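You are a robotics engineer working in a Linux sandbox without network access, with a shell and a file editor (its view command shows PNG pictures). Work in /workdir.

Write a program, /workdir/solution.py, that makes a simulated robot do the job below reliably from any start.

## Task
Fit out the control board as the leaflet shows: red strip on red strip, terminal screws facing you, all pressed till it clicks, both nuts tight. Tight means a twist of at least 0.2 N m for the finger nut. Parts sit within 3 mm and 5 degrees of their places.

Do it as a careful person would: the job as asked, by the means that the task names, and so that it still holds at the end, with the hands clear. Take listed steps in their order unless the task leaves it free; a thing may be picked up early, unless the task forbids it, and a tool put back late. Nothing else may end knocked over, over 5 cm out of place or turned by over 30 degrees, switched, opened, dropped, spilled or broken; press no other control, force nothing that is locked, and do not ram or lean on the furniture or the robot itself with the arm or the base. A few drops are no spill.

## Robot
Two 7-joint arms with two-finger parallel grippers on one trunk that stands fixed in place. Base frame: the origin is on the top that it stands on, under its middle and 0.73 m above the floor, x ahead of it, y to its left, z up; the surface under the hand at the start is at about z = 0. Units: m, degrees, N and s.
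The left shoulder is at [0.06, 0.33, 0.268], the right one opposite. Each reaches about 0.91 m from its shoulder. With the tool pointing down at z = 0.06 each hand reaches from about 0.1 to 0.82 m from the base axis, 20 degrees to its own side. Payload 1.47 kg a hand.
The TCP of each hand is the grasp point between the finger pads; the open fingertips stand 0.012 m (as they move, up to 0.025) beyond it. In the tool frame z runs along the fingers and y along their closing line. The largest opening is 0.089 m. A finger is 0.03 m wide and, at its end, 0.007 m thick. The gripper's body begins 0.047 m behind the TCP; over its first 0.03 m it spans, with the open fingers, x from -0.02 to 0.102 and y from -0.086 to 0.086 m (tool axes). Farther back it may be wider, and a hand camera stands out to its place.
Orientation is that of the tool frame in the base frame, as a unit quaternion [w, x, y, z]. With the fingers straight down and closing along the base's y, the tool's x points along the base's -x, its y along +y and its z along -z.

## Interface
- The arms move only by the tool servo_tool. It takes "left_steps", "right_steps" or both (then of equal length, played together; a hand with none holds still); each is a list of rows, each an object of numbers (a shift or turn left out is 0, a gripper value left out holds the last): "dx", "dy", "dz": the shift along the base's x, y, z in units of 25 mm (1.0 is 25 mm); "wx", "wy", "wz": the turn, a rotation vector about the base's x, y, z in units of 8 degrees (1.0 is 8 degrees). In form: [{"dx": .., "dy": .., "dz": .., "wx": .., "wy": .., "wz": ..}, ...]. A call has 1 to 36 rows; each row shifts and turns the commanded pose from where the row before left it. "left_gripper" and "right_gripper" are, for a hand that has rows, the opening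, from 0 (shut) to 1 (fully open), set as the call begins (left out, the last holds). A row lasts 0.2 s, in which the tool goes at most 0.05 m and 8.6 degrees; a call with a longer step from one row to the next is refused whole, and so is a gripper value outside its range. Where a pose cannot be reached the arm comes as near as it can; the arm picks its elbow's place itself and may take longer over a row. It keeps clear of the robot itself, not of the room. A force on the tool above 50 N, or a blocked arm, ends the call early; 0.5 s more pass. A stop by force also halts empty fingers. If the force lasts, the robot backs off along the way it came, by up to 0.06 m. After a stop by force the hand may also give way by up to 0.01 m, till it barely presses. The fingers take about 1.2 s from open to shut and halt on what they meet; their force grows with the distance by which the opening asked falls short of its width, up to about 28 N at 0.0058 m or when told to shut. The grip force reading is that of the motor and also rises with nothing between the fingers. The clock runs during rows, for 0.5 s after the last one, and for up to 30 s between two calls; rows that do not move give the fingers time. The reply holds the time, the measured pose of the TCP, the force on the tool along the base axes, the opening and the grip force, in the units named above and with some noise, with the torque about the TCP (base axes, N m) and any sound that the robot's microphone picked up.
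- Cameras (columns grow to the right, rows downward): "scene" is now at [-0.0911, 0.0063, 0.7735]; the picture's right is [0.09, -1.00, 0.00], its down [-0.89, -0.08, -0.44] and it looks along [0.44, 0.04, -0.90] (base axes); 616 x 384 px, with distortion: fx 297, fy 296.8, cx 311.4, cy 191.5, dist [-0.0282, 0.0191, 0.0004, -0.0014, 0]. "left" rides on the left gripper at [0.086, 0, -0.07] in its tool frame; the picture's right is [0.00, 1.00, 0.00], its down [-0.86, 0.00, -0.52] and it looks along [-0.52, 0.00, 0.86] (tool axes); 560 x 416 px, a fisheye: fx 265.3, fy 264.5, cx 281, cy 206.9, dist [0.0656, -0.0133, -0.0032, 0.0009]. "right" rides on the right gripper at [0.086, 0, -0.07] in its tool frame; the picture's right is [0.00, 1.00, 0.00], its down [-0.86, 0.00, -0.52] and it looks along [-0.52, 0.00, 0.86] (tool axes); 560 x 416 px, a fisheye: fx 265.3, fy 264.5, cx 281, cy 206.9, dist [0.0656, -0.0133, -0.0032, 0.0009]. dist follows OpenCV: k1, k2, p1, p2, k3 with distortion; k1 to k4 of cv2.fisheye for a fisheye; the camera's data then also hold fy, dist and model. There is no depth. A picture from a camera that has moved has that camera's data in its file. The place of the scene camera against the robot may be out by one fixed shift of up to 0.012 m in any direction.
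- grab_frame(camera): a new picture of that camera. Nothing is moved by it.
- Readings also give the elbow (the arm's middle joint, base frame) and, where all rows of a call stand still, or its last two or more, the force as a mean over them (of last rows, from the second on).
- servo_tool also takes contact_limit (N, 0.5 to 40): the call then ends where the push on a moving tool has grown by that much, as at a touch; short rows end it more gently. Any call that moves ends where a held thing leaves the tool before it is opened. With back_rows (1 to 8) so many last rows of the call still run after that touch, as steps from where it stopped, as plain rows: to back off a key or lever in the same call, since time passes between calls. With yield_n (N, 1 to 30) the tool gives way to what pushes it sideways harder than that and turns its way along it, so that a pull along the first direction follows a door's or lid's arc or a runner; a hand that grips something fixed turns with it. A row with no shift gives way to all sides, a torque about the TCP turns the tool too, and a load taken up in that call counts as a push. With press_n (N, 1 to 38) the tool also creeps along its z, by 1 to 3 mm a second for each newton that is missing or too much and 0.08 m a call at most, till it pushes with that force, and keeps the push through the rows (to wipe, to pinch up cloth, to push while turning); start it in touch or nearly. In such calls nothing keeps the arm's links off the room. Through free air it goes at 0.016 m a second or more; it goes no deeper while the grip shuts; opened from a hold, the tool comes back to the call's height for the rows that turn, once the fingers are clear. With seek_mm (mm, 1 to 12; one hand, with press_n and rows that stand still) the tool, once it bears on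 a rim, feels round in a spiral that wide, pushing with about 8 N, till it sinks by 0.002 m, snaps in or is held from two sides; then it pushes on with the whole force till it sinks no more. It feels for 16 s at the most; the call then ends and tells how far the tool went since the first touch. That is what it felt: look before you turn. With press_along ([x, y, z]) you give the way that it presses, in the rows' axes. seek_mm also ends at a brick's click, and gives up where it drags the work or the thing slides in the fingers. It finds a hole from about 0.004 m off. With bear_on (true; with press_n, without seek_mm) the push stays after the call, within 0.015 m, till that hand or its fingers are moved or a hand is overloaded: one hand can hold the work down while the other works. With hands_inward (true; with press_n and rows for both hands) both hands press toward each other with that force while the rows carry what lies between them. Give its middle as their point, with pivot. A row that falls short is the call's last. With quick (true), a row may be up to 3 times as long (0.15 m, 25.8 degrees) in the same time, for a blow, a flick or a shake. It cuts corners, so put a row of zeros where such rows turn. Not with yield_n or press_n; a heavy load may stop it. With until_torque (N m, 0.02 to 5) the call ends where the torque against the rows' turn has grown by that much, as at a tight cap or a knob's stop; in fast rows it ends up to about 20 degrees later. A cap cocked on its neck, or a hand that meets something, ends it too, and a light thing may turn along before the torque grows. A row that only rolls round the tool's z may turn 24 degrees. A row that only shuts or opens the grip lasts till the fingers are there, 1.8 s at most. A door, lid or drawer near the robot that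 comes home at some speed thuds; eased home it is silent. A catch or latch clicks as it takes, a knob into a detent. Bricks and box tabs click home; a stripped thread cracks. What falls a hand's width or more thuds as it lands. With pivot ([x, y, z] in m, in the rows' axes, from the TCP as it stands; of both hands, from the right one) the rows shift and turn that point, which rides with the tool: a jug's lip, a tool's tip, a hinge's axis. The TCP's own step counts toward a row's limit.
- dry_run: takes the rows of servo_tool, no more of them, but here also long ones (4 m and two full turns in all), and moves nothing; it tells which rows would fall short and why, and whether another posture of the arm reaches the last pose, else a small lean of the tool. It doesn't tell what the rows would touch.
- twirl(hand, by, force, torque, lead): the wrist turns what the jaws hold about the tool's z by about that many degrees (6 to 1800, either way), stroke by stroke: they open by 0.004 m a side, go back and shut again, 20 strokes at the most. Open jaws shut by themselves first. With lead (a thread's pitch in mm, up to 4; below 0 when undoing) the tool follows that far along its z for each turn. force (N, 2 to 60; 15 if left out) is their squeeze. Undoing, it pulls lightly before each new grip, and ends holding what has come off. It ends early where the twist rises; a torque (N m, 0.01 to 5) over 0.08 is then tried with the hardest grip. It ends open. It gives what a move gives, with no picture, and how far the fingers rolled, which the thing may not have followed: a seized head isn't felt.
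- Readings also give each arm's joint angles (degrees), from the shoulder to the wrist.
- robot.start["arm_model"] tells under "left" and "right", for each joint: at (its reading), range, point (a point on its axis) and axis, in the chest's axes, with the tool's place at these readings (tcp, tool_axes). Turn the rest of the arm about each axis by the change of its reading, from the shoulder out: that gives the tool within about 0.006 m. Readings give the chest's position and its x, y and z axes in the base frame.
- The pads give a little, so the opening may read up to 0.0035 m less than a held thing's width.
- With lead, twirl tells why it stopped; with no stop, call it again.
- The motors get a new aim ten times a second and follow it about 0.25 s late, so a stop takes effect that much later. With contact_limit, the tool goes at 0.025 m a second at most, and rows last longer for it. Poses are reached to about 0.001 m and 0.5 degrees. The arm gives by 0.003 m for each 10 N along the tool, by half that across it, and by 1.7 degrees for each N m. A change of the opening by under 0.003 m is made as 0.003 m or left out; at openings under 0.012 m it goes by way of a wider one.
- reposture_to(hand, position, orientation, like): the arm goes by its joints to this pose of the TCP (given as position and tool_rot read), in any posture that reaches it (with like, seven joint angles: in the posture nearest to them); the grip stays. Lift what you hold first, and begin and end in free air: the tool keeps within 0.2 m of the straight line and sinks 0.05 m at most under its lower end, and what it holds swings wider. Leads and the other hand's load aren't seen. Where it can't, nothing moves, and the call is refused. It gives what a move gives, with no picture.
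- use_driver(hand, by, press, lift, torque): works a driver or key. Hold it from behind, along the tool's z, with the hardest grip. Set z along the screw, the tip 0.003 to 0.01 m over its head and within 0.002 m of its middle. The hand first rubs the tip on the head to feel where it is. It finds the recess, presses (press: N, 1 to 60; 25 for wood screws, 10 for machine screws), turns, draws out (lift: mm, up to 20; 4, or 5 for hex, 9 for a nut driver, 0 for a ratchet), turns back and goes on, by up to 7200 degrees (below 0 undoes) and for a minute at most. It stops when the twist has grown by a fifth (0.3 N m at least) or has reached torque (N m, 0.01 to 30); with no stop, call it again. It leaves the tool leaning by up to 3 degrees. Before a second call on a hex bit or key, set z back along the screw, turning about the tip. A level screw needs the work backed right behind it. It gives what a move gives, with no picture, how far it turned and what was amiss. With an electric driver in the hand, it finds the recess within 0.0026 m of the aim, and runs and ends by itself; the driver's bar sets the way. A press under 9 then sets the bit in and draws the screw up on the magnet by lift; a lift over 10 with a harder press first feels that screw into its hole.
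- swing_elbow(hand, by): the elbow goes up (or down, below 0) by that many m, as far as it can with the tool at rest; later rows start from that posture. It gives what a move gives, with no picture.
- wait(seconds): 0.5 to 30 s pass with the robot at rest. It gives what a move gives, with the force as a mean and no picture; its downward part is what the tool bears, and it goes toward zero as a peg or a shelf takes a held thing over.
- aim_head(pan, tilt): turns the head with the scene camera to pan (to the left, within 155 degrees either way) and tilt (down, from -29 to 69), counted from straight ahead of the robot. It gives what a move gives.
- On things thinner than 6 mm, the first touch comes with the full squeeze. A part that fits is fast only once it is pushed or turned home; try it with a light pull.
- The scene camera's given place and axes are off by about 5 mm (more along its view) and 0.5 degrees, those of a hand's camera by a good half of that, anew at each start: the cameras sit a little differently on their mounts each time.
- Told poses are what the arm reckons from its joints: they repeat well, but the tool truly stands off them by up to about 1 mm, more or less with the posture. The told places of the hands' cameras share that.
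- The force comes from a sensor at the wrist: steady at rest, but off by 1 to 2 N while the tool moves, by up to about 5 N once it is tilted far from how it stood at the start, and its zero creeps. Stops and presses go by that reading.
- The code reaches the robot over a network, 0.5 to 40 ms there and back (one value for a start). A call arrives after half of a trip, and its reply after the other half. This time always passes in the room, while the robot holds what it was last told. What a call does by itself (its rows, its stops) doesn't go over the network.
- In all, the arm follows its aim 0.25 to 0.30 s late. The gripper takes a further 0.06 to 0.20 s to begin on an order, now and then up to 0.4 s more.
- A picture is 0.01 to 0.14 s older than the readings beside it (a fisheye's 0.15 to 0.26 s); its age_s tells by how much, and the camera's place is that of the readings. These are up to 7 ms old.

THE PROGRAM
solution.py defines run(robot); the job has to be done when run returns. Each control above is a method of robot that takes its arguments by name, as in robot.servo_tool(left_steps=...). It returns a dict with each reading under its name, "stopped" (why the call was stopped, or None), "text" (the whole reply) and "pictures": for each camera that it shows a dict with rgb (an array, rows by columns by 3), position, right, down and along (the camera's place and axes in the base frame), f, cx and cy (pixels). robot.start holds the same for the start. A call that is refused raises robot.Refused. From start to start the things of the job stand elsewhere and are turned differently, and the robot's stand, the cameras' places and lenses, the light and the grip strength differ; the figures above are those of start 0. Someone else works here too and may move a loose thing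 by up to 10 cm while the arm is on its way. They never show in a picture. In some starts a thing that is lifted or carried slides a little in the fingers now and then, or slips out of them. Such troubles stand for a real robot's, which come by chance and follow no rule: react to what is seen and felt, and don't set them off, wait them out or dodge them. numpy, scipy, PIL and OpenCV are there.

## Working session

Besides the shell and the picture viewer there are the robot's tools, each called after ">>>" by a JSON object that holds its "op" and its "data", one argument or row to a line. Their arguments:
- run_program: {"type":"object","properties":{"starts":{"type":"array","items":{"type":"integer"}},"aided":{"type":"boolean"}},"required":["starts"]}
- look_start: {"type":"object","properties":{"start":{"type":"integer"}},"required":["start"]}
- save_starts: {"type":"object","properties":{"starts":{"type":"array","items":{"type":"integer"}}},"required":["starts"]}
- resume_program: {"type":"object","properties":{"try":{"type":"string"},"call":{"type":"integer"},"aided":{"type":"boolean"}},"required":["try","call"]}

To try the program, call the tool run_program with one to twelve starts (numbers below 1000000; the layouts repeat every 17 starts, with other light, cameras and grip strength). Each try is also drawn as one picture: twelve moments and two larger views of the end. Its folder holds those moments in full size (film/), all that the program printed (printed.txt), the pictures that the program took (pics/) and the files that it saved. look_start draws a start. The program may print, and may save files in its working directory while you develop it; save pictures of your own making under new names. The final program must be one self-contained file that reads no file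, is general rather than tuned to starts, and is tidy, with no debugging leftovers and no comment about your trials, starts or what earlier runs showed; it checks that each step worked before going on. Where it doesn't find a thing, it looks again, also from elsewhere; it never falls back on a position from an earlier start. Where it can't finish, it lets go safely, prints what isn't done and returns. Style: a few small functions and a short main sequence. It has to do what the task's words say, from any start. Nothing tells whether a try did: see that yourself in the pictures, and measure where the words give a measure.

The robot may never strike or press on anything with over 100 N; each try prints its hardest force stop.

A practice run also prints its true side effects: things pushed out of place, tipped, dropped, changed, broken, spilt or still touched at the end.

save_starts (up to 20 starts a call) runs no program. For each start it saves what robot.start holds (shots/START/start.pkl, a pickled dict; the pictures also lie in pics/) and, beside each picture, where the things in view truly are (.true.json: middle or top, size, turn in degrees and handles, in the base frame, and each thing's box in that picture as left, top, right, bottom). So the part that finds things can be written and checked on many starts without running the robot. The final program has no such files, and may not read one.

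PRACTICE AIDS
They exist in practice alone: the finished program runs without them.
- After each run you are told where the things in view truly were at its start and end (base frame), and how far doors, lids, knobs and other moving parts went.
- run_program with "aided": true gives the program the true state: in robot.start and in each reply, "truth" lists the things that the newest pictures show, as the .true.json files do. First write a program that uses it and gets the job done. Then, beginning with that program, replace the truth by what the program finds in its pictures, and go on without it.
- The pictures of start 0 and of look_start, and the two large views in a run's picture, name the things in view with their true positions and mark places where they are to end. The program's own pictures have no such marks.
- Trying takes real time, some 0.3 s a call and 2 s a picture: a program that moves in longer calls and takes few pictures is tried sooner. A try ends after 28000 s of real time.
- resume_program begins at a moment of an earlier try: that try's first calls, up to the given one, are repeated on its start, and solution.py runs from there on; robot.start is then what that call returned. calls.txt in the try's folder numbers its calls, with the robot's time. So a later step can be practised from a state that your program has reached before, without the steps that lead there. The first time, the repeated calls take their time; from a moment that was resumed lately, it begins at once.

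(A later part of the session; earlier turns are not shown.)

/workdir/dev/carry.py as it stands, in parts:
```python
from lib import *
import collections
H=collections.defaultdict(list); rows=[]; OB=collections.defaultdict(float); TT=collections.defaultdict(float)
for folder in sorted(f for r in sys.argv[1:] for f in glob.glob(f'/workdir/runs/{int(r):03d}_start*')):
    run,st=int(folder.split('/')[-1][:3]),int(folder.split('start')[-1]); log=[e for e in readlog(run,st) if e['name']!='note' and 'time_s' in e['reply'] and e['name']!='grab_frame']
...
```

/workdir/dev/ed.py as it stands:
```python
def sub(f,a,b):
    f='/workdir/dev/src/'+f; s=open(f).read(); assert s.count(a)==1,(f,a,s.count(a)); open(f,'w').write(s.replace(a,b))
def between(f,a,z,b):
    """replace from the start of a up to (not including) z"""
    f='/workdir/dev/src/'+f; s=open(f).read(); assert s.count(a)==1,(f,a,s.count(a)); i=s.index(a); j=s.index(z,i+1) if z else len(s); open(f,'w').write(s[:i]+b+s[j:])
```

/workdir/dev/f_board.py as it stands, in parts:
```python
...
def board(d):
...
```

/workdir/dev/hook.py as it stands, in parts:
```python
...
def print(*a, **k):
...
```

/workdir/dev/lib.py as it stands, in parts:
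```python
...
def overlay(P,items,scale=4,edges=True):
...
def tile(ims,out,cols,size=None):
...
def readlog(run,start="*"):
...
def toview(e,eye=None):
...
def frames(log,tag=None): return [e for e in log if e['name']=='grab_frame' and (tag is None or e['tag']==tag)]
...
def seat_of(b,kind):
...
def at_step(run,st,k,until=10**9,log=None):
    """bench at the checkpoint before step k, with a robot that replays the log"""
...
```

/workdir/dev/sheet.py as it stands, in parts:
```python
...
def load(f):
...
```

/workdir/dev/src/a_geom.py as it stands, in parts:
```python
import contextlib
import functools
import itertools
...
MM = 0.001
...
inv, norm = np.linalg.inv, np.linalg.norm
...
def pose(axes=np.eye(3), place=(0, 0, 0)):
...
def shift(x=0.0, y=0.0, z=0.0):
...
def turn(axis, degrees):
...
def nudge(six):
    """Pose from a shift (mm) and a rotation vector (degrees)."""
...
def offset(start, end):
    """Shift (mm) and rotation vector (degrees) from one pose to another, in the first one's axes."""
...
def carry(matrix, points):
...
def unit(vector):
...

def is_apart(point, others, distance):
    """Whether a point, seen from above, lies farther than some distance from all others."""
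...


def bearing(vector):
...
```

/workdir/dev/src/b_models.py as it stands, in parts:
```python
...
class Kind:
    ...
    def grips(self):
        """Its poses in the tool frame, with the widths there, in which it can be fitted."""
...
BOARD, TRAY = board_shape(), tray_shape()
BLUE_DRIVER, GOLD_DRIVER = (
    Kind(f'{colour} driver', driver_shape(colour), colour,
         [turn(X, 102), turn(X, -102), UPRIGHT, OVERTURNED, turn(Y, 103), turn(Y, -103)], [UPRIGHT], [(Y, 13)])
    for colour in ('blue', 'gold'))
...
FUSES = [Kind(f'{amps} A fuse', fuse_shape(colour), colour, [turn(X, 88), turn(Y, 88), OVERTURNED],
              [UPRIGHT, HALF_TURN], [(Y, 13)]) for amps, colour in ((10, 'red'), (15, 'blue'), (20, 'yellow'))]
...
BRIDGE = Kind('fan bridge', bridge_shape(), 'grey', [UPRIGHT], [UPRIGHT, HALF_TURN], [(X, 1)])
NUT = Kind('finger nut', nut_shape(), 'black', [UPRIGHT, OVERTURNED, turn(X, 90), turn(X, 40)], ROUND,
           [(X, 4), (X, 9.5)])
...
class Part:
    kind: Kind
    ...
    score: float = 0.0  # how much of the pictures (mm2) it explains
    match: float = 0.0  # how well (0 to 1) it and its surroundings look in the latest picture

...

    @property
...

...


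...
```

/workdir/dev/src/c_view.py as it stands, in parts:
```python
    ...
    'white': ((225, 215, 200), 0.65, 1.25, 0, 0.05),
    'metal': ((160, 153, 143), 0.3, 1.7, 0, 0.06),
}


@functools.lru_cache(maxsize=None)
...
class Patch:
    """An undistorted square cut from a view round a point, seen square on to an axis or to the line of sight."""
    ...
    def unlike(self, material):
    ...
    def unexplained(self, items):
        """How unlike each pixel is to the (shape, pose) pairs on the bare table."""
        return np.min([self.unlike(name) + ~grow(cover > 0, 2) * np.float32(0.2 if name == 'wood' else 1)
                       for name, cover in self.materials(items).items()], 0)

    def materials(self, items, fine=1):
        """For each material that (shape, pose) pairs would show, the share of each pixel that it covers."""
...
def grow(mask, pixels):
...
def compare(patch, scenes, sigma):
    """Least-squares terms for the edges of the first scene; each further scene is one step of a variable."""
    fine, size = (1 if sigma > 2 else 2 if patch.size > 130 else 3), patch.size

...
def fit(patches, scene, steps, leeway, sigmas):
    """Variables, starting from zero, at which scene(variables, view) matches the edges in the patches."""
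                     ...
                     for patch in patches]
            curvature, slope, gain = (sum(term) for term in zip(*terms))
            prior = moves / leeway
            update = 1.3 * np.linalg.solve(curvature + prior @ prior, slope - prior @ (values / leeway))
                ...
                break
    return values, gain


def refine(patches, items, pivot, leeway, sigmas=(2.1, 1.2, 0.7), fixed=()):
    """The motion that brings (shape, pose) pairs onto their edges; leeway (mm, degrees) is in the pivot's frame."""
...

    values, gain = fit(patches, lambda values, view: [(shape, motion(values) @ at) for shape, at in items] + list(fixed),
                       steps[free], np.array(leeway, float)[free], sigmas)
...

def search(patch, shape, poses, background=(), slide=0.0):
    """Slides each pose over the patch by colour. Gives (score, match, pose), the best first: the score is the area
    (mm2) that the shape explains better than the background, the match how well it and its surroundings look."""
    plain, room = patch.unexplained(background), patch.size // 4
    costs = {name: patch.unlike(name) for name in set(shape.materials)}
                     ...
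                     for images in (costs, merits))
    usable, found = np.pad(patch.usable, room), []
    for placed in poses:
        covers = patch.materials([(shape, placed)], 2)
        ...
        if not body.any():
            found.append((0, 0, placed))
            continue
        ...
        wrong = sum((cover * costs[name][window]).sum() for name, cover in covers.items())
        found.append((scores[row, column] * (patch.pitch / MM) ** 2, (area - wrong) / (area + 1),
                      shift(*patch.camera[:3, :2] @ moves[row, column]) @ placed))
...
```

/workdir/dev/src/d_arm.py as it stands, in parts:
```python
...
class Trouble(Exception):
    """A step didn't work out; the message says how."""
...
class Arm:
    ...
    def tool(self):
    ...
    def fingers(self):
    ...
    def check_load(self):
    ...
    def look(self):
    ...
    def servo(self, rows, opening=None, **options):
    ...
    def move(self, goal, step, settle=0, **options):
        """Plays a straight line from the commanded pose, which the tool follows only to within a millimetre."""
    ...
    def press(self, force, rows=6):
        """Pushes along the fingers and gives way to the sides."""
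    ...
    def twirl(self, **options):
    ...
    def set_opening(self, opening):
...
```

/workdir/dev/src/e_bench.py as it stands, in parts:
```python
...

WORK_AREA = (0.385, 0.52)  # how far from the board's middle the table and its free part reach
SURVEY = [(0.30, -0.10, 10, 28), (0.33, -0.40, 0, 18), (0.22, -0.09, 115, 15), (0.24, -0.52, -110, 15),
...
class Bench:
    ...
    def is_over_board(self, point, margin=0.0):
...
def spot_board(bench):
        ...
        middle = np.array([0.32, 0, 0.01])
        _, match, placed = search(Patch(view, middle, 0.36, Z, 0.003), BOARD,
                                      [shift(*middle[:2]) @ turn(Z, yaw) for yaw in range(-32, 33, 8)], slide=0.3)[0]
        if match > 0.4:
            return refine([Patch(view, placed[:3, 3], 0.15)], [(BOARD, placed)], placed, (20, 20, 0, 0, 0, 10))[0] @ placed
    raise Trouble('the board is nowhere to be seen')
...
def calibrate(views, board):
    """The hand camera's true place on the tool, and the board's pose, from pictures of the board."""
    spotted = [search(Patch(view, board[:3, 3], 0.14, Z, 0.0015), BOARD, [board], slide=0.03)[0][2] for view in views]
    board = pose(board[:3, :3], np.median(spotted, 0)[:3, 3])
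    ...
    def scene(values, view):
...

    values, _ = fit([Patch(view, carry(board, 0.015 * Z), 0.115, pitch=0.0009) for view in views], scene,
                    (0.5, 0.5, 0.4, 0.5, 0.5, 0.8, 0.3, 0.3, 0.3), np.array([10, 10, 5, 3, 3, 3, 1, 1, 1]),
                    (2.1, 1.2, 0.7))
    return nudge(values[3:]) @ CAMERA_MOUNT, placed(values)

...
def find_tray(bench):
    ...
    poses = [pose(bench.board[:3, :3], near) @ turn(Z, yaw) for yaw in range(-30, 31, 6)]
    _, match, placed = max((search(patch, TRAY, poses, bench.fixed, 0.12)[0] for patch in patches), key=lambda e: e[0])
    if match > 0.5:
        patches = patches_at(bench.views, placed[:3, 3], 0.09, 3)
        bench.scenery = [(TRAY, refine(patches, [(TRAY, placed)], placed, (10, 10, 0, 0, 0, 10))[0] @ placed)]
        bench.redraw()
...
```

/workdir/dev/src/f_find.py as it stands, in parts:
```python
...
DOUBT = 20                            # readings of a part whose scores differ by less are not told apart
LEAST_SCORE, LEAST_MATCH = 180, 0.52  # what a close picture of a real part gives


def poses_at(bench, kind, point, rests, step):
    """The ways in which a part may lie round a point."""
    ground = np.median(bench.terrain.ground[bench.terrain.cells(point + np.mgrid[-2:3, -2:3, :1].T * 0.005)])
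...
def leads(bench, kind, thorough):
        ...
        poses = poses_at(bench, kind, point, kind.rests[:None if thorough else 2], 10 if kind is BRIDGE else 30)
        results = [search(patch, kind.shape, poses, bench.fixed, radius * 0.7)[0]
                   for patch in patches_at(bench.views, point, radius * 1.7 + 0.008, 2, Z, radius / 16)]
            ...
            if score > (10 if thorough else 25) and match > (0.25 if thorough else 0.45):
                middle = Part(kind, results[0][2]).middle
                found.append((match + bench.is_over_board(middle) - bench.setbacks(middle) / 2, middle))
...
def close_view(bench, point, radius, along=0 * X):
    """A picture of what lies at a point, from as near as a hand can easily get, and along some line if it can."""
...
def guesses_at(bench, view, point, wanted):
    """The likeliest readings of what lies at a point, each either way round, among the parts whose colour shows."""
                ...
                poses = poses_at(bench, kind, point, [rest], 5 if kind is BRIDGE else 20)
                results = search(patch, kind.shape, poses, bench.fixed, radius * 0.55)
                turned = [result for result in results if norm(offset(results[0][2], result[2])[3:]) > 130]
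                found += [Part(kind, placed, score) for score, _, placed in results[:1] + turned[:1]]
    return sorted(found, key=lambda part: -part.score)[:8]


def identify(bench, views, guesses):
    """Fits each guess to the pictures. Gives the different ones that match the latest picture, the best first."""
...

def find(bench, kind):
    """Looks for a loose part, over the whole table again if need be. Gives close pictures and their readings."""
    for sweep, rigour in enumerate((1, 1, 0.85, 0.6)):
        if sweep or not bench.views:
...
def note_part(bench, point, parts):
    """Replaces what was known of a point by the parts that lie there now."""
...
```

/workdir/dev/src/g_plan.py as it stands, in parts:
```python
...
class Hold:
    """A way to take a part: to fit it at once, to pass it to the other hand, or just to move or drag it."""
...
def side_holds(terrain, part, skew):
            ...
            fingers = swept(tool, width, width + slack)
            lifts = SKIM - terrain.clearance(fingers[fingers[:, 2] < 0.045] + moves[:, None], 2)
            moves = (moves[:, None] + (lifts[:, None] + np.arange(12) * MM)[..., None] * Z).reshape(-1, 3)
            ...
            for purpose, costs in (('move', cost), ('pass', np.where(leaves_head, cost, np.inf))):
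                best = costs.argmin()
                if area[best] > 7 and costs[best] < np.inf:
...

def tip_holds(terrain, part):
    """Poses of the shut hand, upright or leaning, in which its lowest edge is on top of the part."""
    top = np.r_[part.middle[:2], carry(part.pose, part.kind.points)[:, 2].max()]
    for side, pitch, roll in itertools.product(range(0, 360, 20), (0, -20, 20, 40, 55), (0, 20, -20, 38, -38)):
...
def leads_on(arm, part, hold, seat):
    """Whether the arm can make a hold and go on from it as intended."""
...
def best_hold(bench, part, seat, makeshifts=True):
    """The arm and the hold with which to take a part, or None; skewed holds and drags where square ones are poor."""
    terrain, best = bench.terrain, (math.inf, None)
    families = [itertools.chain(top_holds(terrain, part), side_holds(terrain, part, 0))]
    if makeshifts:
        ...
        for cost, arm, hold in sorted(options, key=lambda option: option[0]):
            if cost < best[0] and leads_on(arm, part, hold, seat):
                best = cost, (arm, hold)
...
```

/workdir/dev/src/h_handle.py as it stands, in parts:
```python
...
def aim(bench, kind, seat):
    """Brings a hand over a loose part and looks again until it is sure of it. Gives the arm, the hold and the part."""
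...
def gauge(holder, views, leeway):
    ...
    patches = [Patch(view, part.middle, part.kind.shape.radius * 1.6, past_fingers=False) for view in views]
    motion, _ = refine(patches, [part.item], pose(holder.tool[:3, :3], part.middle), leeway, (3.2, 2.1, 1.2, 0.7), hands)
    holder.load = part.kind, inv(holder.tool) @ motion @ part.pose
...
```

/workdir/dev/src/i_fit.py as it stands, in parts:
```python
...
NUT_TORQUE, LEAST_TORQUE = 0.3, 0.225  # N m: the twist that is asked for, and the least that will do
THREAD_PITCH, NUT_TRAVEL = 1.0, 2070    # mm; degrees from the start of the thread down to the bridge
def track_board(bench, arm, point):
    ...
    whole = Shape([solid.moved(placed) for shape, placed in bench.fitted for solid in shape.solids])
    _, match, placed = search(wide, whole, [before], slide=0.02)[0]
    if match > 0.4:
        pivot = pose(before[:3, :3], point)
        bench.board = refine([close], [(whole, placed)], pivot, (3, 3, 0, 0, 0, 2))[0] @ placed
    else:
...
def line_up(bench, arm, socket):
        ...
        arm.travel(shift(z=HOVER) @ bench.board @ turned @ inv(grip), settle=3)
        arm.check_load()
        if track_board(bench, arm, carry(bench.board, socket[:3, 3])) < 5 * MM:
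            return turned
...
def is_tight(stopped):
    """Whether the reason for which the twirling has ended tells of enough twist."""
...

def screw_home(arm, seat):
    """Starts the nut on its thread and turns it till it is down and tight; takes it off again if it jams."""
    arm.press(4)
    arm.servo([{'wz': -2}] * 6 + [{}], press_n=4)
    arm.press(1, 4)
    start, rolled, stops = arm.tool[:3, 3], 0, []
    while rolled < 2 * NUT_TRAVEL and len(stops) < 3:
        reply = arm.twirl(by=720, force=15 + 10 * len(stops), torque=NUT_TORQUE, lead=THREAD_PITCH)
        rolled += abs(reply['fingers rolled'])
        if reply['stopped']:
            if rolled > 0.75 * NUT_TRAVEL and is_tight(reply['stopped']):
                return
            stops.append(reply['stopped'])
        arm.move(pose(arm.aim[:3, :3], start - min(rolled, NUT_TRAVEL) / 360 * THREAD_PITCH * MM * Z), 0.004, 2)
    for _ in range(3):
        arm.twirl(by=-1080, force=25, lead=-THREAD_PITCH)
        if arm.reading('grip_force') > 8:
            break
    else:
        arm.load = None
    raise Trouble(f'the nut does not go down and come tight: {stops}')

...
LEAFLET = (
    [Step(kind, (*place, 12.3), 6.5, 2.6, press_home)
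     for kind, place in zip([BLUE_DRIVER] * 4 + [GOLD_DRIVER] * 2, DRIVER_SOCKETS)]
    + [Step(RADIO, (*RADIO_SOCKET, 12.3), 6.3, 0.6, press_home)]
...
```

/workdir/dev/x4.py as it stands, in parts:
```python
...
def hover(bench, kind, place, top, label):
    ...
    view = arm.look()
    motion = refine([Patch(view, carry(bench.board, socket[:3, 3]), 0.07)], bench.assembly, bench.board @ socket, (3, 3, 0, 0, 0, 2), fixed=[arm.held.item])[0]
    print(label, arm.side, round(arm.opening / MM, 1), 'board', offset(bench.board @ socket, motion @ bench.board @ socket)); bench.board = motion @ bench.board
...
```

View /workdir/v/a.png

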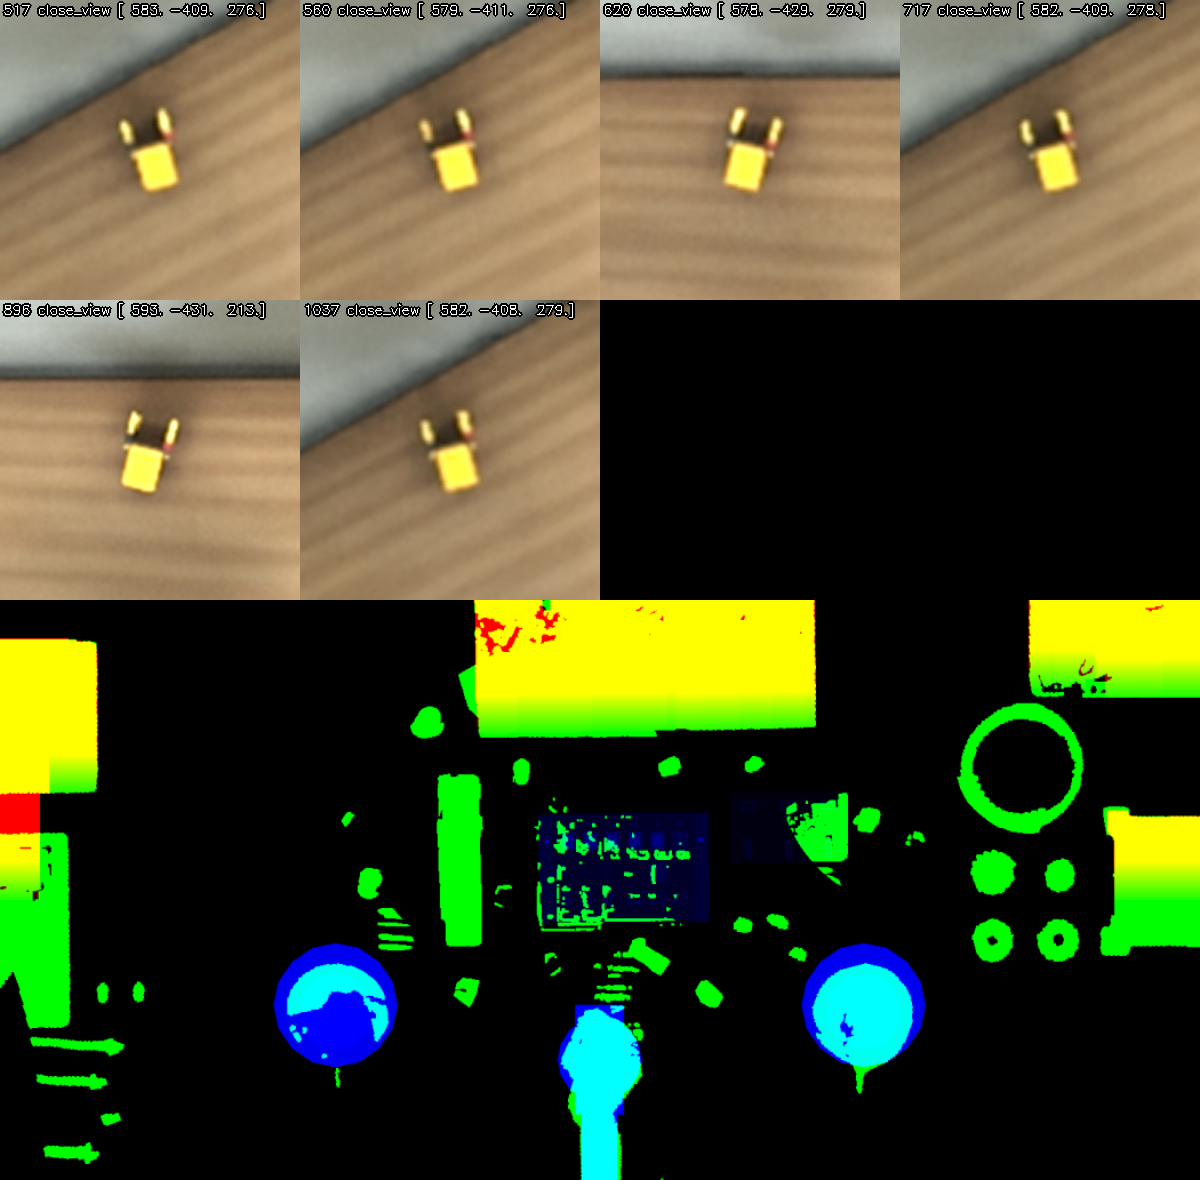

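```bash
cd /workdir/dev; export OMP_NUM_THREADS=1 OPENBLAS_NUM_THREADS=1; cat > e1.py <<'E'
from ed import *
sub('a_geom.py',"import contextlib\n","import collections\nimport contextlib\n")
sub('a_geom.py','''def is_apart(''','''def crossing(starts, points):
    """Where the lines from some starts through some points come nearest to each other."""
    across = [np.eye(3) * 1.002 - np.outer(line, line) for line in unit(np.subtract(points, starts))]
    return np.linalg.solve(sum(across), sum(map(np.dot, across, points)))


def is_apart(''')
# glare
sub('c_view.py','''        """How unlike each pixel is to the (shape, pose) pairs on the bare table."""
        return np.min([self.unlike(name) + ~grow(cover > 0, 2) * np.float32(0.2 if name == 'wood' else 1)
                       for name, cover in self.materials(items).items()], 0)
''','''        """How unlike each pixel is to the (shape, pose) pairs on the bare table, or to the lamps' glare on them."""
        return np.min([self.unlike(look) + ~grow(cover > 0, 2) * np.float32(0.2 if name == 'wood' else 1)
                       for name, cover in self.materials(items).items() for look in (name, *GLARE.get(name, ()))], 0)
''')
sub('c_view.py','''    'metal': ((160, 153, 143), 0.3, 1.7, 0, 0.06),
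}
''','''    'metal': ((160, 153, 143), 0.3, 1.7, 0, 0.06),
}
GLARE = {'pcb': ('grey', 'white')}
''')
between('c_view.py','def search(','    plain, room','''Sighting = collections.namedtuple('Sighting', 'score match pose')


def best(sightings):
    return max(sightings, key=lambda sighting: sighting.score, default=Sighting(0, 0, pose()))


def search(patch, shape, poses, background=(), slide=0.0):
    """Slides each pose over the patch by colour, and gives a sighting for each: the score is the area (mm2) that
    the shape explains better than the background, the match how well it and its surroundings look."""
''')
sub('c_view.py',"    usable, found = np.pad(patch.usable, room), []\n","    usable = np.pad(patch.usable, room)\n")
sub('c_view.py',"found.append((0, 0, placed))","yield Sighting(0, 0, placed)")
between('c_view.py',"        found.append((scores[row, column]",None,'''        yield Sighting(scores[row, column] * (patch.pitch / MM) ** 2, (area - wrong) / (area + 1),
                       shift(*patch.camera[:3, :2] @ moves[row, column]) @ placed)
''')
between('e_bench.py',"        _, match, placed = search(Patch(view, middle, 0.36","        if match > 0.4:",'''        poses = [shift(*middle[:2]) @ turn(Z, yaw) for yaw in range(-32, 33, 8)]
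        _, match, placed = best(search(Patch(view, middle, 0.36, Z, 0.003), BOARD, poses, slide=0.3))
''')
sub('e_bench.py',"spotted = [search(Patch(view, board[:3, 3], 0.14, Z, 0.0015), BOARD, [board], slide=0.03)[0][2] for view in views]",
"spotted = [best(search(Patch(view, board[:3, 3], 0.14, Z, 0.0015), BOARD, [board], slide=0.03)).pose for view in views]")
sub('e_bench.py',"max((search(patch, TRAY, poses, bench.fixed, 0.12)[0] for patch in patches), key=lambda e: e[0])","best(best(search(patch, TRAY, poses, bench.fixed, 0.12)) for patch in patches)")
sub('e_bench.py',"WORK_AREA = (0.385, 0.52)","WORK_AREA = (0.398, 0.52)")
sub('i_fit.py',"search(wide, whole, [before], slide=0.02)[0]","best(search(wide, whole, [before], slide=0.02))")
sub('f_find.py',"results = [search(patch, kind.shape, poses, bench.fixed, radius * 0.7)[0]","results = [best(search(patch, kind.shape, poses, bench.fixed, radius * 0.7))")
sub('f_find.py',"Part(kind, results[0][2]).middle","Part(kind, results[0].pose).middle")
between('f_find.py',"                results = search(patch, kind.shape, poses, bench.fixed, radius * 0.55)","    return sorted(found, key=lambda part: -part.score)[:8]",'''                sightings = list(search(patch, kind.shape, poses, bench.fixed, radius * 0.55))
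                first = best(sightings)
                turned = best(other for other in sightings if norm(offset(first.pose, other.pose)[3:]) > 130)
                found += [Part(kind, placed, score) for score, _, placed in (first, turned) if score]
''')
between('f_find.py','def identify(','def find(','''def leaning_guesses(bench, views, point, kind):
    """The likeliest readings of a part that may lean on something; two pictures give its attitude and its height."""
    radius, guesses = kind.shape.radius, []
    poses = poses_at(bench, kind, point, *((SLOPES, 6) if kind is BRIDGE else (ATTITUDES, 20)))
    searches = [search(Patch(view, point, radius * 1.9, Z, radius / 20), kind.shape, poses, bench.fixed, radius * 0.9)
                for view in views]
    for sightings in sorted(zip(*searches), key=lambda sightings: -sum(sighting.score for sighting in sightings))[:8]:
        middles = [Part(kind, sighting.pose).middle for sighting in sightings]
        middle = crossing([view.camera[:3, 3] for view in views], middles)
        guesses.append(Part(kind, shift(*middle - middles[0]) @ sightings[0].pose))
    return guesses


def identify(bench, views, guesses):
    """Fits each guess to the pictures. Gives the different ones that the latest picture shows, the best first."""
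    if not guesses:
        return []
    point, radius = guesses[0].middle, max(guesses[0].kind.shape.radius * 1.1, 0.024)
    patches = [Patch(view, point, radius, pitch=radius / 90) for view in views]
    leeway = (3, 3, 0.5, 2, 2, 10) if len(views) == 1 else (3, 3, 1.5, 5, 5, 10)
    found = []
    for guess in guesses:
        motion, gain = refine(patches, [guess.item], shift(*guess.middle), leeway, fixed=bench.fixed)
        scores, matches, _ = zip(*(best(search(patch, guess.kind.shape, [motion @ guess.pose], bench.fixed))
                                   for patch in patches))
        if max(matches) > 0.35 and scores[-1] > 15:
            score = sum(scores) + 0.5 * gain * (patches[0].pitch / MM) ** 2
            found.append(Part(guess.kind, motion @ guess.pose, score, max(matches)))
    found.sort(key=lambda part: -part.score)
    return [part for rank, part in enumerate(found) if not any(map(part.lies_like, found[:rank]))]


def study(bench, point, kind, rigour):
    """Looks closely at what lies at a point; from aside too if it may lean, or while two readings of it fit alike."""
    def convincing(guesses):
        shares = [min(guess.score / len(views) / LEAST_SCORE, guess.match / LEAST_MATCH) for guess in guesses]
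        return guesses if shares and shares[0] > rigour else []

    views = [close_view(bench, point, kind.shape.radius)]
    lying = identify(bench, views, guesses_at(bench, views[0], point, kind))
    guesses = convincing(lying)
    if bench.is_over_board(point, kind.shape.radius / 2) or not guesses and rigour < 1:
        aside = unit(np.cross(views[0].camera[:3, 3] - point, Z))
        views.append(close_view(bench, point, kind.shape.radius, aside))
        guesses = convincing(identify(bench, views, leaning_guesses(bench, views, point, kind) + lying[:3]))
    for axis in range(3):
        rivals = [guess for guess in guesses if guess.score > guesses[0].score - DOUBT]
        if len(rivals) > 1 and any(rival.kind is kind for rival in rivals) and abs(rivals[0].pose[2, axis]) < 0.7:
            views.append(close_view(bench, rivals[0].middle, kind.shape.radius, rivals[0].pose[:3, axis]))
            guesses = identify(bench, views, guesses[:4])
    note_part(bench, point, guesses[:1])
    return views, guesses


''')
sub('f_find.py',"enumerate((1, 1, 0.85, 0.6))","enumerate((1, 0.95, 0.85, 0.6))")
sub('f_find.py','''  # what a close picture of a real part gives
''','''  # what a close picture of a real part gives
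ATTITUDES = [turn(Y, tilt) @ turn(Z, spin) for tilt in np.arange(0, 181, 22.5)
             for spin in np.linspace(0, 360, 1 + round(14.5 * math.sin(math.radians(tilt))), endpoint=False)]
SLOPES = [turn(X, along) @ turn(Y, across) for along in (0, -9, 9, -18, 18) for across in (0, -25, 25, -50, 50)]
''')
sub('b_models.py',"it and its surroundings look in the latest picture","it and its surroundings look")
sub('g_plan.py',"fingers[fingers[:, 2] < 0.045]","fingers[fingers[:, 2] < part.middle[2] + 0.04]")
between('g_plan.py',"    terrain, best = bench.terrain, (math.inf, None)","    families =","    terrain, least, plan = bench.terrain, math.inf, None\n")
between('g_plan.py',"            if cost < best[0] and leads_on",None,'''            if cost < least and leads_on(arm, part, hold, seat):
                least, plan = cost, (arm, hold)
        if least < 19 + number * 0.7:
            break
    return plan
''')
between('g_plan.py',"                best = costs.argmin()","\n\ndef tip_holds",'''                pick = costs.argmin()
                if area[pick] > 7 and costs[pick] < np.inf:
                    yield Hold(purpose, shift(*moves[pick]) @ tool, width, width + slack, costs[pick])
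''')
between('i_fit.py','def screw_home(','    for _ in range(3):\n        arm.twirl(by=-1080','''def screw_home(arm, seat):
    """Starts the nut on its thread and turns it, in a deep grip, till it is down and tight; takes it off if it jams."""
    arm.press(4)
    arm.servo([{'wz': -2}] * 6 + [{}], press_n=4)
    arm.press(1, 4)
    deep, width = NUT.grips[0]
    start, rolled, stops = arm.tool[:3, 3] - (arm.load[1] - deep)[2, 3] * Z, 0, []
    arm.load = NUT, deep
    while rolled < 2 * NUT_TRAVEL and len(stops) < 3:
        arm.set_opening(width + 0.008)
        arm.move(pose(arm.aim[:3, :3], start - min(rolled, NUT_TRAVEL) / 360 * THREAD_PITCH * MM * Z), 0.004, 2)
        reply = arm.twirl(by=720, force=15 + 10 * len(stops), torque=NUT_TORQUE, lead=THREAD_PITCH)
        rolled += abs(reply['fingers rolled'])
        if arm.opening < 2 * MM:
            arm.set_opening(0)
            raise Trouble('the nut has come off its stud')
        if reply['stopped']:
            if rolled > 0.75 * NUT_TRAVEL and is_tight(reply['stopped']):
                return
            stops.append(reply['stopped'])
''')
sub('i_fit.py','''        if arm.opening < 2 * MM:
            arm.set_opening(0)
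            raise Trouble('the nut has come off its stud')
''','''        arm.check_load()
''')
E
PYTHONPATH=. python3 e1.py; grep -n "best\b" src/*.py | grep -v '"""' | cut -c1-140; cat > t_a.py <<'E'
from lib import *
print(len(ATTITUDES))
log=readlog(22,32); ims=[]
for k,kind,pt,sets in ((3,BLUE_DRIVER,(.318,.097,.022),((378,415),(415,586),(586,378),(527,641))),(9,FUSES[2],(.355,.037,.013),((1552,1555),(1595,1635),(1675,1555),(1552,1675)))):
  b=at_step(22,32,k,log=log); eye={a.side:a.eye for a in b.arms}; V={e['n']:e for e in frames(log)}; pt=np.array(pt)
  for ns in sets:
    views=[toview(V[n],eye) for n in ns]; t=time.time()
    lying=identify(b,views[:1],guesses_at(b,views[0],pt,kind)); t1=time.time()
    g=identify(b,views,leaning_guesses(b,views,pt,kind)+lying[:3])
    print(ns,'%.0f %.0f'%(t1-t,time.time()-t1),[(p.kind.name[:5],round(p.score),round(float(p.match),2)) for p in lying[:1]],[(round(p.score),round(float(p.match),2),round(math.degrees(math.acos(p.pose[2,2]))),round(bearing(p.pose[:,0])),(p.middle*1000).round()) for p in g[:2]])
    ims+=[overlay(Patch(v,pt,.025),[g[0].item] if g else [],4) for v in views]
    if k==9: 
        g=identify(b,views+[toview(V[1559],eye)],g[:3]); print('   hover',[(round(p.score),round(float(p.match),2)) for p in g])
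tile(ims,'a.png',4,250)
E
python3 t_a.py
```

```text
src/c_view.py:237:def best(sightings):
src/e_bench.py:76:        _, match, placed = best(search(Patch(view, middle, 0.36, Z, 0.003), BOARD, poses, slide=0.3))
src/e_bench.py:113:    spotted = [best(search(Patch(view, board[:3, 3], 0.14, Z, 0.0015), BOARD, [board], slide=0.03)).pose for view in view
src/e_bench.py:178:    _, match, placed = best(best(search(patch, TRAY, poses, bench.fixed, 0.12)) for patch in patches)
src/f_find.py:40:        results = [best(search(patch, kind.shape, poses, bench.fixed, radius * 0.7))
src/f_find.py:80:                first = best(sightings)
src/f_find.py:81:                turned = best(other for other in sightings if norm(offset(first.pose, other.pose)[3:]) > 130)
src/f_find.py:109:        scores, matches, _ = zip(*(best(search(patch, guess.kind.shape, [motion @ guess.pose], bench.fixed))
src/i_fit.py:17:    _, match, placed = best(search(wide, whole, [before], slide=0.02))
81
(378, 415) 7 23 [('blue ', 391, 0.36)] [(1111, 0.65, 144, -63, array([318.,  96.,  24.])), (839, 0.49, 58, 120, array([318.,  95.,  20.]))]
(415, 586) 6 22 [('blue ', 306, 0.37)] [(949, 0.6, 141, -67, array([318.,  96.,  24.])), (734, 0.49, 66, 128, array([319.,  95.,  22.]))]
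(586, 378) 6 23 [('finge', 347, 0.37)] [(972, 0.64, 140, -64, array([319.,  95.,  23.])), (627, 0.41, 44, 132, array([317.,  95.,  19.]))]
(527, 641) 6 23 [('blue ', 382, 0.35)] [(1170, 0.67, 144, -63, array([318.,  96.,  23.])), (717, 0.38, 104, -63, array([317.,  93.,  18.]))]
(1552, 1555) 9 25 [('20 A ', 410, 0.52)] [(845, 0.63, 174, -175, array([354.,  40.,  21.])), (755, 0.59, 8, 4, array([353.,  40.,  13.]))]
   hover []
(1595, 1635) 9 22 [('20 A ', 593, 0.66)] [(1102, 0.66, 175, -175, array([354.,  40.,  20.])), (1003, 0.68, 11, 3, array([353.,  40.,  12.]))]
   hover []
(1675, 1555) 8 16 [] [(843, 0.63, 174, 4, array([354.,  40.,  21.])), (735, 0.58, 3, 7, array([354.,  41.,  14.]))]
   hover []
(1552, 1675) 8 22 [('20 A ', 410, 0.52)] [(750, 0.39, 177, 6, array([354.,  40.,  20.])), (730, 0.49, 13, 5, array([351.,  40.,  12.]))]
   hover []
```

View /workdir/v/a.png

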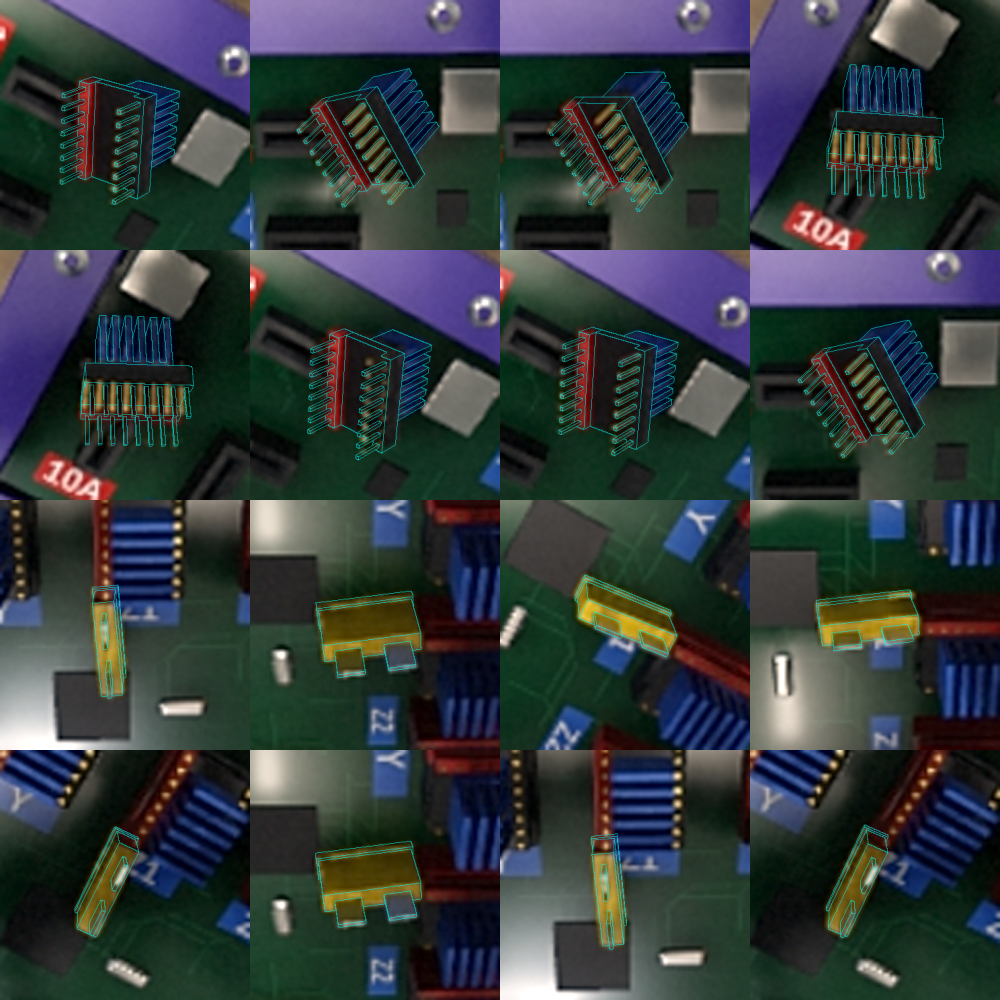

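```bash
cd /workdir/dev; export OMP_NUM_THREADS=1 OPENBLAS_NUM_THREADS=1; cat > t_a.py <<'E'
from lib import *
log=readlog(22,32); ims=[]; kind=FUSES[2]; pt=np.array((.355,.037,.013))
b=at_step(22,32,9,log=log); eye={a.side:a.eye for a in b.arms}; V={e['n']:e for e in frames(log)}
views=[toview(V[n],eye) for n in (1595,1635)]
g=identify(b,views,guesses_at(b,views[0],pt,kind))[0]
for n in (1559,1599,1639,1552):
    v=toview(V[n],eye); P=Patch(v,g.middle,.024,pitch=.024/90); s=best(search(P,kind.shape,[g.pose],b.fixed)); print(n,s[:2],compare(P,[[g.item]+b.fixed]*2,.7)[2]*(P.pitch/MM)**2,compare(P,[b.fixed]*2,.7)[2]*(P.pitch/MM)**2,P.rgb[P.size//2-2:P.size//2+2,P.size//2].round().tolist())
    ims+=[overlay(P,[g.item],4),cv2.cvtColor(np.uint8(P.unlike('yellow')*255),cv2.COLOR_GRAY2BGR),cv2.cvtColor(np.uint8(np.clip(P.unexplained(b.fixed),0,1)*255),cv2.COLOR_GRAY2BGR)]
tile(ims,'a.png',6,200)
E
python3 t_a.py
```

```text
1559 (np.float32(-10.117638), np.float32(0.25790477)) 629.9113973404299 462.3671295895372 [[51.0, 35.0, 10.0], [70.0, 56.0, 32.0], [206.0, 189.0, 158.0], [265.0, 247.0, 215.0]]
1599 (np.float32(8.26039), np.float32(0.34854278)) 703.7247466691306 544.7431827378999 [[169.0, 147.0, 103.0], [161.0, 140.0, 96.0], [160.0, 139.0, 94.0], [161.0, 139.0, 93.0]]
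1639 (np.float32(-10.709304), np.float32(0.24909006)) 711.5650505885551 542.309471169317 [[52.0, 42.0, 14.0], [64.0, 55.0, 29.0], [194.0, 176.0, 145.0], [266.0, 244.0, 209.0]]
1552 (np.float32(15.91438), np.float32(0.36304018)) 809.5474308708543 635.0003778575768 [[145.0, 113.0, 38.0], [151.0, 119.0, 42.0], [152.0, 122.0, 44.0], [148.0, 117.0, 38.0]]
```

View /workdir/v/a.png

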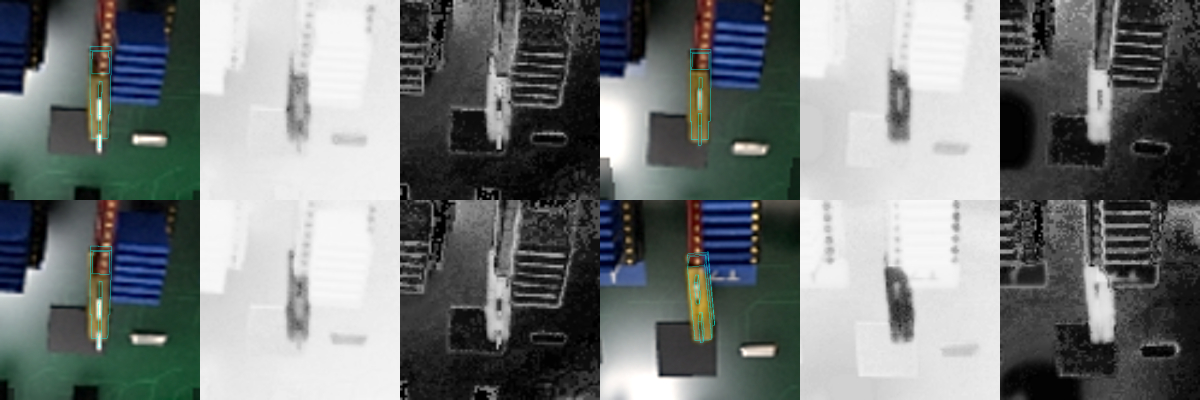

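```bash
cd /workdir/dev; export OMP_NUM_THREADS=1 OPENBLAS_NUM_THREADS=1; cat > e1.py <<'E'
from ed import *
sub('c_view.py',"            curvature, slope, gain = (sum(term) for term in zip(*terms))\n","            curvature, slope, _ = (sum(term) for term in zip(*terms))\n")
sub('c_view.py',"    return values, gain\n","    return values\n")
between('c_view.py',"    values, gain = fit(patches","\n\nSighting =",'''    def scene(values, _):
        return [(shape, motion(values) @ placed) for shape, placed in items] + list(fixed)

    return motion(fit(patches, scene, steps[free], np.array(leeway, float)[free], sigmas))
''')
sub('c_view.py','''"""Least-squares terms for the edges of the first scene; each further scene is one step of a variable."""''',
'''"""Least-squares terms for the edges of the first scene, and how much of the patch's edges it explains.
    Each further scene is one step of a variable."""''')
sub('e_bench.py',"(20, 20, 0, 0, 0, 10))[0] @ placed","(20, 20, 0, 0, 0, 10)) @ placed")
sub('e_bench.py',"(10, 10, 0, 0, 0, 10))[0] @ placed","(10, 10, 0, 0, 0, 10)) @ placed")
between('e_bench.py',"    values, _ = fit(","    return nudge(values[3:])",'''    values = fit([Patch(view, carry(board, 0.015 * Z), 0.115, pitch=0.0009) for view in views], scene,
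                 (0.5, 0.5, 0.4, 0.5, 0.5, 0.8, 0.3, 0.3, 0.3), np.array([10, 10, 5, 3, 3, 3, 1, 1, 1]), (2.1, 1.2, 0.7))
''')
sub('i_fit.py',"(3, 3, 0, 0, 0, 2))[0] @ placed","(3, 3, 0, 0, 0, 2)) @ placed")
sub('h_handle.py',"motion, _ = refine(","motion = refine(")
between('f_find.py',"    found = []\n    for guess in guesses:","    found.sort(",'''    found = []
    for guess in guesses:
        placed = refine(patches, [guess.item], shift(*guess.middle), leeway, fixed=bench.fixed) @ guess.pose
        scores, matches = zip(*(evidence(patch, guess.kind.shape, placed, bench.fixed) for patch in patches))
        if max(matches) > 0.35 and scores[-1] > 30:
            found.append(Part(guess.kind, placed, sum(scores), max(matches)))
''')
sub('f_find.py','def identify(','''def evidence(patch, shape, placed, background):
    """The score, by colours and by edges, and the match that a patch gives a shape at a pose."""
    score, match, _ = best(search(patch, shape, [placed], background))
    with_it, without = (compare(patch, [scene], 0.7)[2] for scene in ([(shape, placed), *background], background))
    return score + 0.5 * (with_it - without) * (patch.pitch / MM) ** 2, match


def identify(''')
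sub('f_find.py',"LEAST_SCORE, LEAST_MATCH = 180, 0.52","LEAST_SCORE, LEAST_MATCH = 150, 0.52")
E
PYTHONPATH=. python3 e1.py; cat > t_a.py <<'E'
from lib import *
log=readlog(22,32); ims=[]
for k,kind,pt,sets in ((3,BLUE_DRIVER,(.318,.097,.022),((378,415),(527,641))),(9,FUSES[2],(.355,.037,.013),((1552,1555),(1595,1635),(1552,1675)))):
  b=at_step(22,32,k,log=log); eye={a.side:a.eye for a in b.arms}; V={e['n']:e for e in frames(log)}; pt=np.array(pt)
  for ns in sets:
    views=[toview(V[n],eye) for n in ns]; t=time.time()
    lying=identify(b,views[:1],guesses_at(b,views[0],pt,kind)); t1=time.time()
    g=identify(b,views,leaning_guesses(b,views,pt,kind)+lying[:3])
    print(ns,'%.0f %.0f'%(t1-t,time.time()-t1),[(p.kind.name[:5],round(p.score),round(float(p.match),2)) for p in lying[:1]],[(round(p.score),round(float(p.match),2),round(math.degrees(math.acos(p.pose[2,2]))),round(bearing(p.pose[:,0])),(p.middle*1000).round()) for p in g[:2]])
    if k==9: 
        g=identify(b,views+[toview(V[1559],eye)],g[:3]); print('   hover',[(round(p.score),round(float(p.match),2),round(math.degrees(math.acos(p.pose[2,2])))) for p in g])
        p=g[0]; plan=best_hold(b,p,seat_of(b,kind)); print('   ',plan and (plan[0].side,plan[1].purpose,plan[1].width,plan[1].cost))
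E
python3 t_a.py; cat > t_b.py <<'E'
from lib import *
# hover views: evidence when the part is there and when it has been moved away
for run,st in ((22,30),(22,31)):
    log=readlog(run,st); F=frames(log)
    ks=sorted(int(f.split('_s')[-1][:-4]) for f in glob.glob(f'/workdir/runs/{run:03d}_start{st}/cp_s*.pkl'))
    ns=[pickle.loads(zlib.decompress(open(f'/workdir/runs/{run:03d}_start{st}/cp_s{k}.pkl','rb').read()))['n'] for k in ks]+[10**9]
    out=[]
    for k in ks:
        b=at_step(run,st,k,log=log); eye={a.side:a.eye for a in b.arms}; kind=LEAFLET[k].kind
        for p,e in zip(F,F[1:]):
            if ns[k]<e['n']<=ns[k+1] and e['stack'][2]=='aim' and 'close_view' in p['stack']:
                v,h=toview(p,eye),toview(e,eye); o=carry(v.tool,(.035,0,0)); pt=o-v.tool[:3,2]*(o[2]-.007)/v.tool[2,2]
                g=identify(b,[v],guesses_at(b,v,pt,kind))
                if g:
                    g2=identify(b,[v,h],g[:1]); q=(g2 or g)[0]; r=max(kind.shape.radius*1.1,.024)
                    out.append((e['n'],kind.name[:4],round(g[0].score),round(evidence(Patch(h,q.middle,r,pitch=r/90),kind.shape,q.pose,b.fixed)[0])))
    print(st,out,flush=True)
E
timeout 500 python3 t_b.py
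```

```text
(378, 415) 7 23 [('blue ', 160, 0.36)] [(625, 0.65, 144, -63, array([318.,  96.,  24.])), (357, 0.49, 58, 120, array([318.,  95.,  20.]))]
(527, 641) 6 25 [('blue ', 137, 0.35)] [(621, 0.67, 144, -63, array([318.,  96.,  23.])), (154, 0.38, 104, -63, array([317.,  93.,  18.]))]
(1552, 1555) 9 32 [('20 A ', 119, 0.52)] [(402, 0.63, 174, -175, array([354.,  40.,  21.])), (305, 0.59, 8, 4, array([353.,  40.,  13.]))]
   hover [(502, 0.63, 175), (357, 0.59, 5), (269, 0.49, 84)]
    ('right', 'pass', np.float64(0.0050999999999999995), np.float64(1.3449777770392022))
(1595, 1635) 13 30 [('20 A ', 283, 0.66)] [(552, 0.66, 175, -175, array([354.,  40.,  20.])), (450, 0.68, 11, 3, array([353.,  40.,  12.]))]
   hover [(617, 0.65, 175), (470, 0.69, 10)]
    ('right', 'pass', np.float64(0.0050999999999999995), np.float64(1.2998693620212995))
(1552, 1675) 11 28 [('20 A ', 119, 0.52)] [(228, 0.43, 168, -175, array([353.,  40.,  20.])), (212, 0.49, 13, 5, array([351.,  40.,  12.]))]
   hover [(317, 0.41, 175), (252, 0.47, 81), (250, 0.46, 6)]
    ('right', 'pass', np.float64(0.0050999999999999995), np.float64(1.608054377278911))
30 [(82, 'blue', 577, 511), (104, 'blue', 441, -170), (114, 'blue', 351, 341), (157, 'blue', 464, 381), (209, 'blue', 435, 414), (287, 'blue', 405, 318), (334, 'gold', 291, 472), (393, 'gold', 318, 330), (441, 'radi', 514, 736), (488, '10 A', 628, 393), (508, '10 A', 558, 468), (519, '10 A', 281, 145), (536, '10 A', 521, 507), (575, '15 A', 410, 437), (589, '15 A', 443, 476), (638, '20 A', 644, 519), (789, '20 A', 167, 155), (833, 'term', 524, 464), (886, 'term', 460, 444), (922, 'term', 537, 461), (961, 'term', 489, 457), (983, 'term', 429, 373), (1027, 'pill', 449, 371), (1050, 'pill', 476, 452), (1076, 'fan ', 10279, 7708), (1099, 'fing', 585,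 612), (1130, 'fing', 508, 647)]
31 [(84, 'blue', 435, 391), (103, 'blue', 480, 290), (147, 'blue', 334, 428), (167, 'blue', 441, 165), (222, 'blue', 360, 222), (291, 'blue', 466, 219), (336, 'gold', 281, 335), (355, 'gold', 326, 378), (406, 'gold', 333, 279), (449, 'radi', 416, 182), (610, 'radi', 658, 321), (624, 'radi', 254, 224), (728, 'radi', 218, 316), (768, '10 A', 416, 494), (836, '10 A', 448, 435), (876, '15 A', 441, 432), (896, '15 A', 478, 382), (937, '20 A', 425, 437), (954, '20 A', 438, 367), (996, '20 A', 415, 413), (1039, 'term', 501, 405), (1079, 'term', 468, 424), (1124, 'term', 549, 320), (1151, 'term', 513, 436), (1219, 'term', 301, 428), (1236, 'term', 515, 463), (1284, 'pill', 444, 231), (1294, 'pill', 451, 443), (1336, 'pill', 459, 313), (1353, 'pill', 460, 451), (1378, 'fan ', 8487, 6542), (1403, 'fing', 504, 574), (1431, 'fing', 487, 568)]
```

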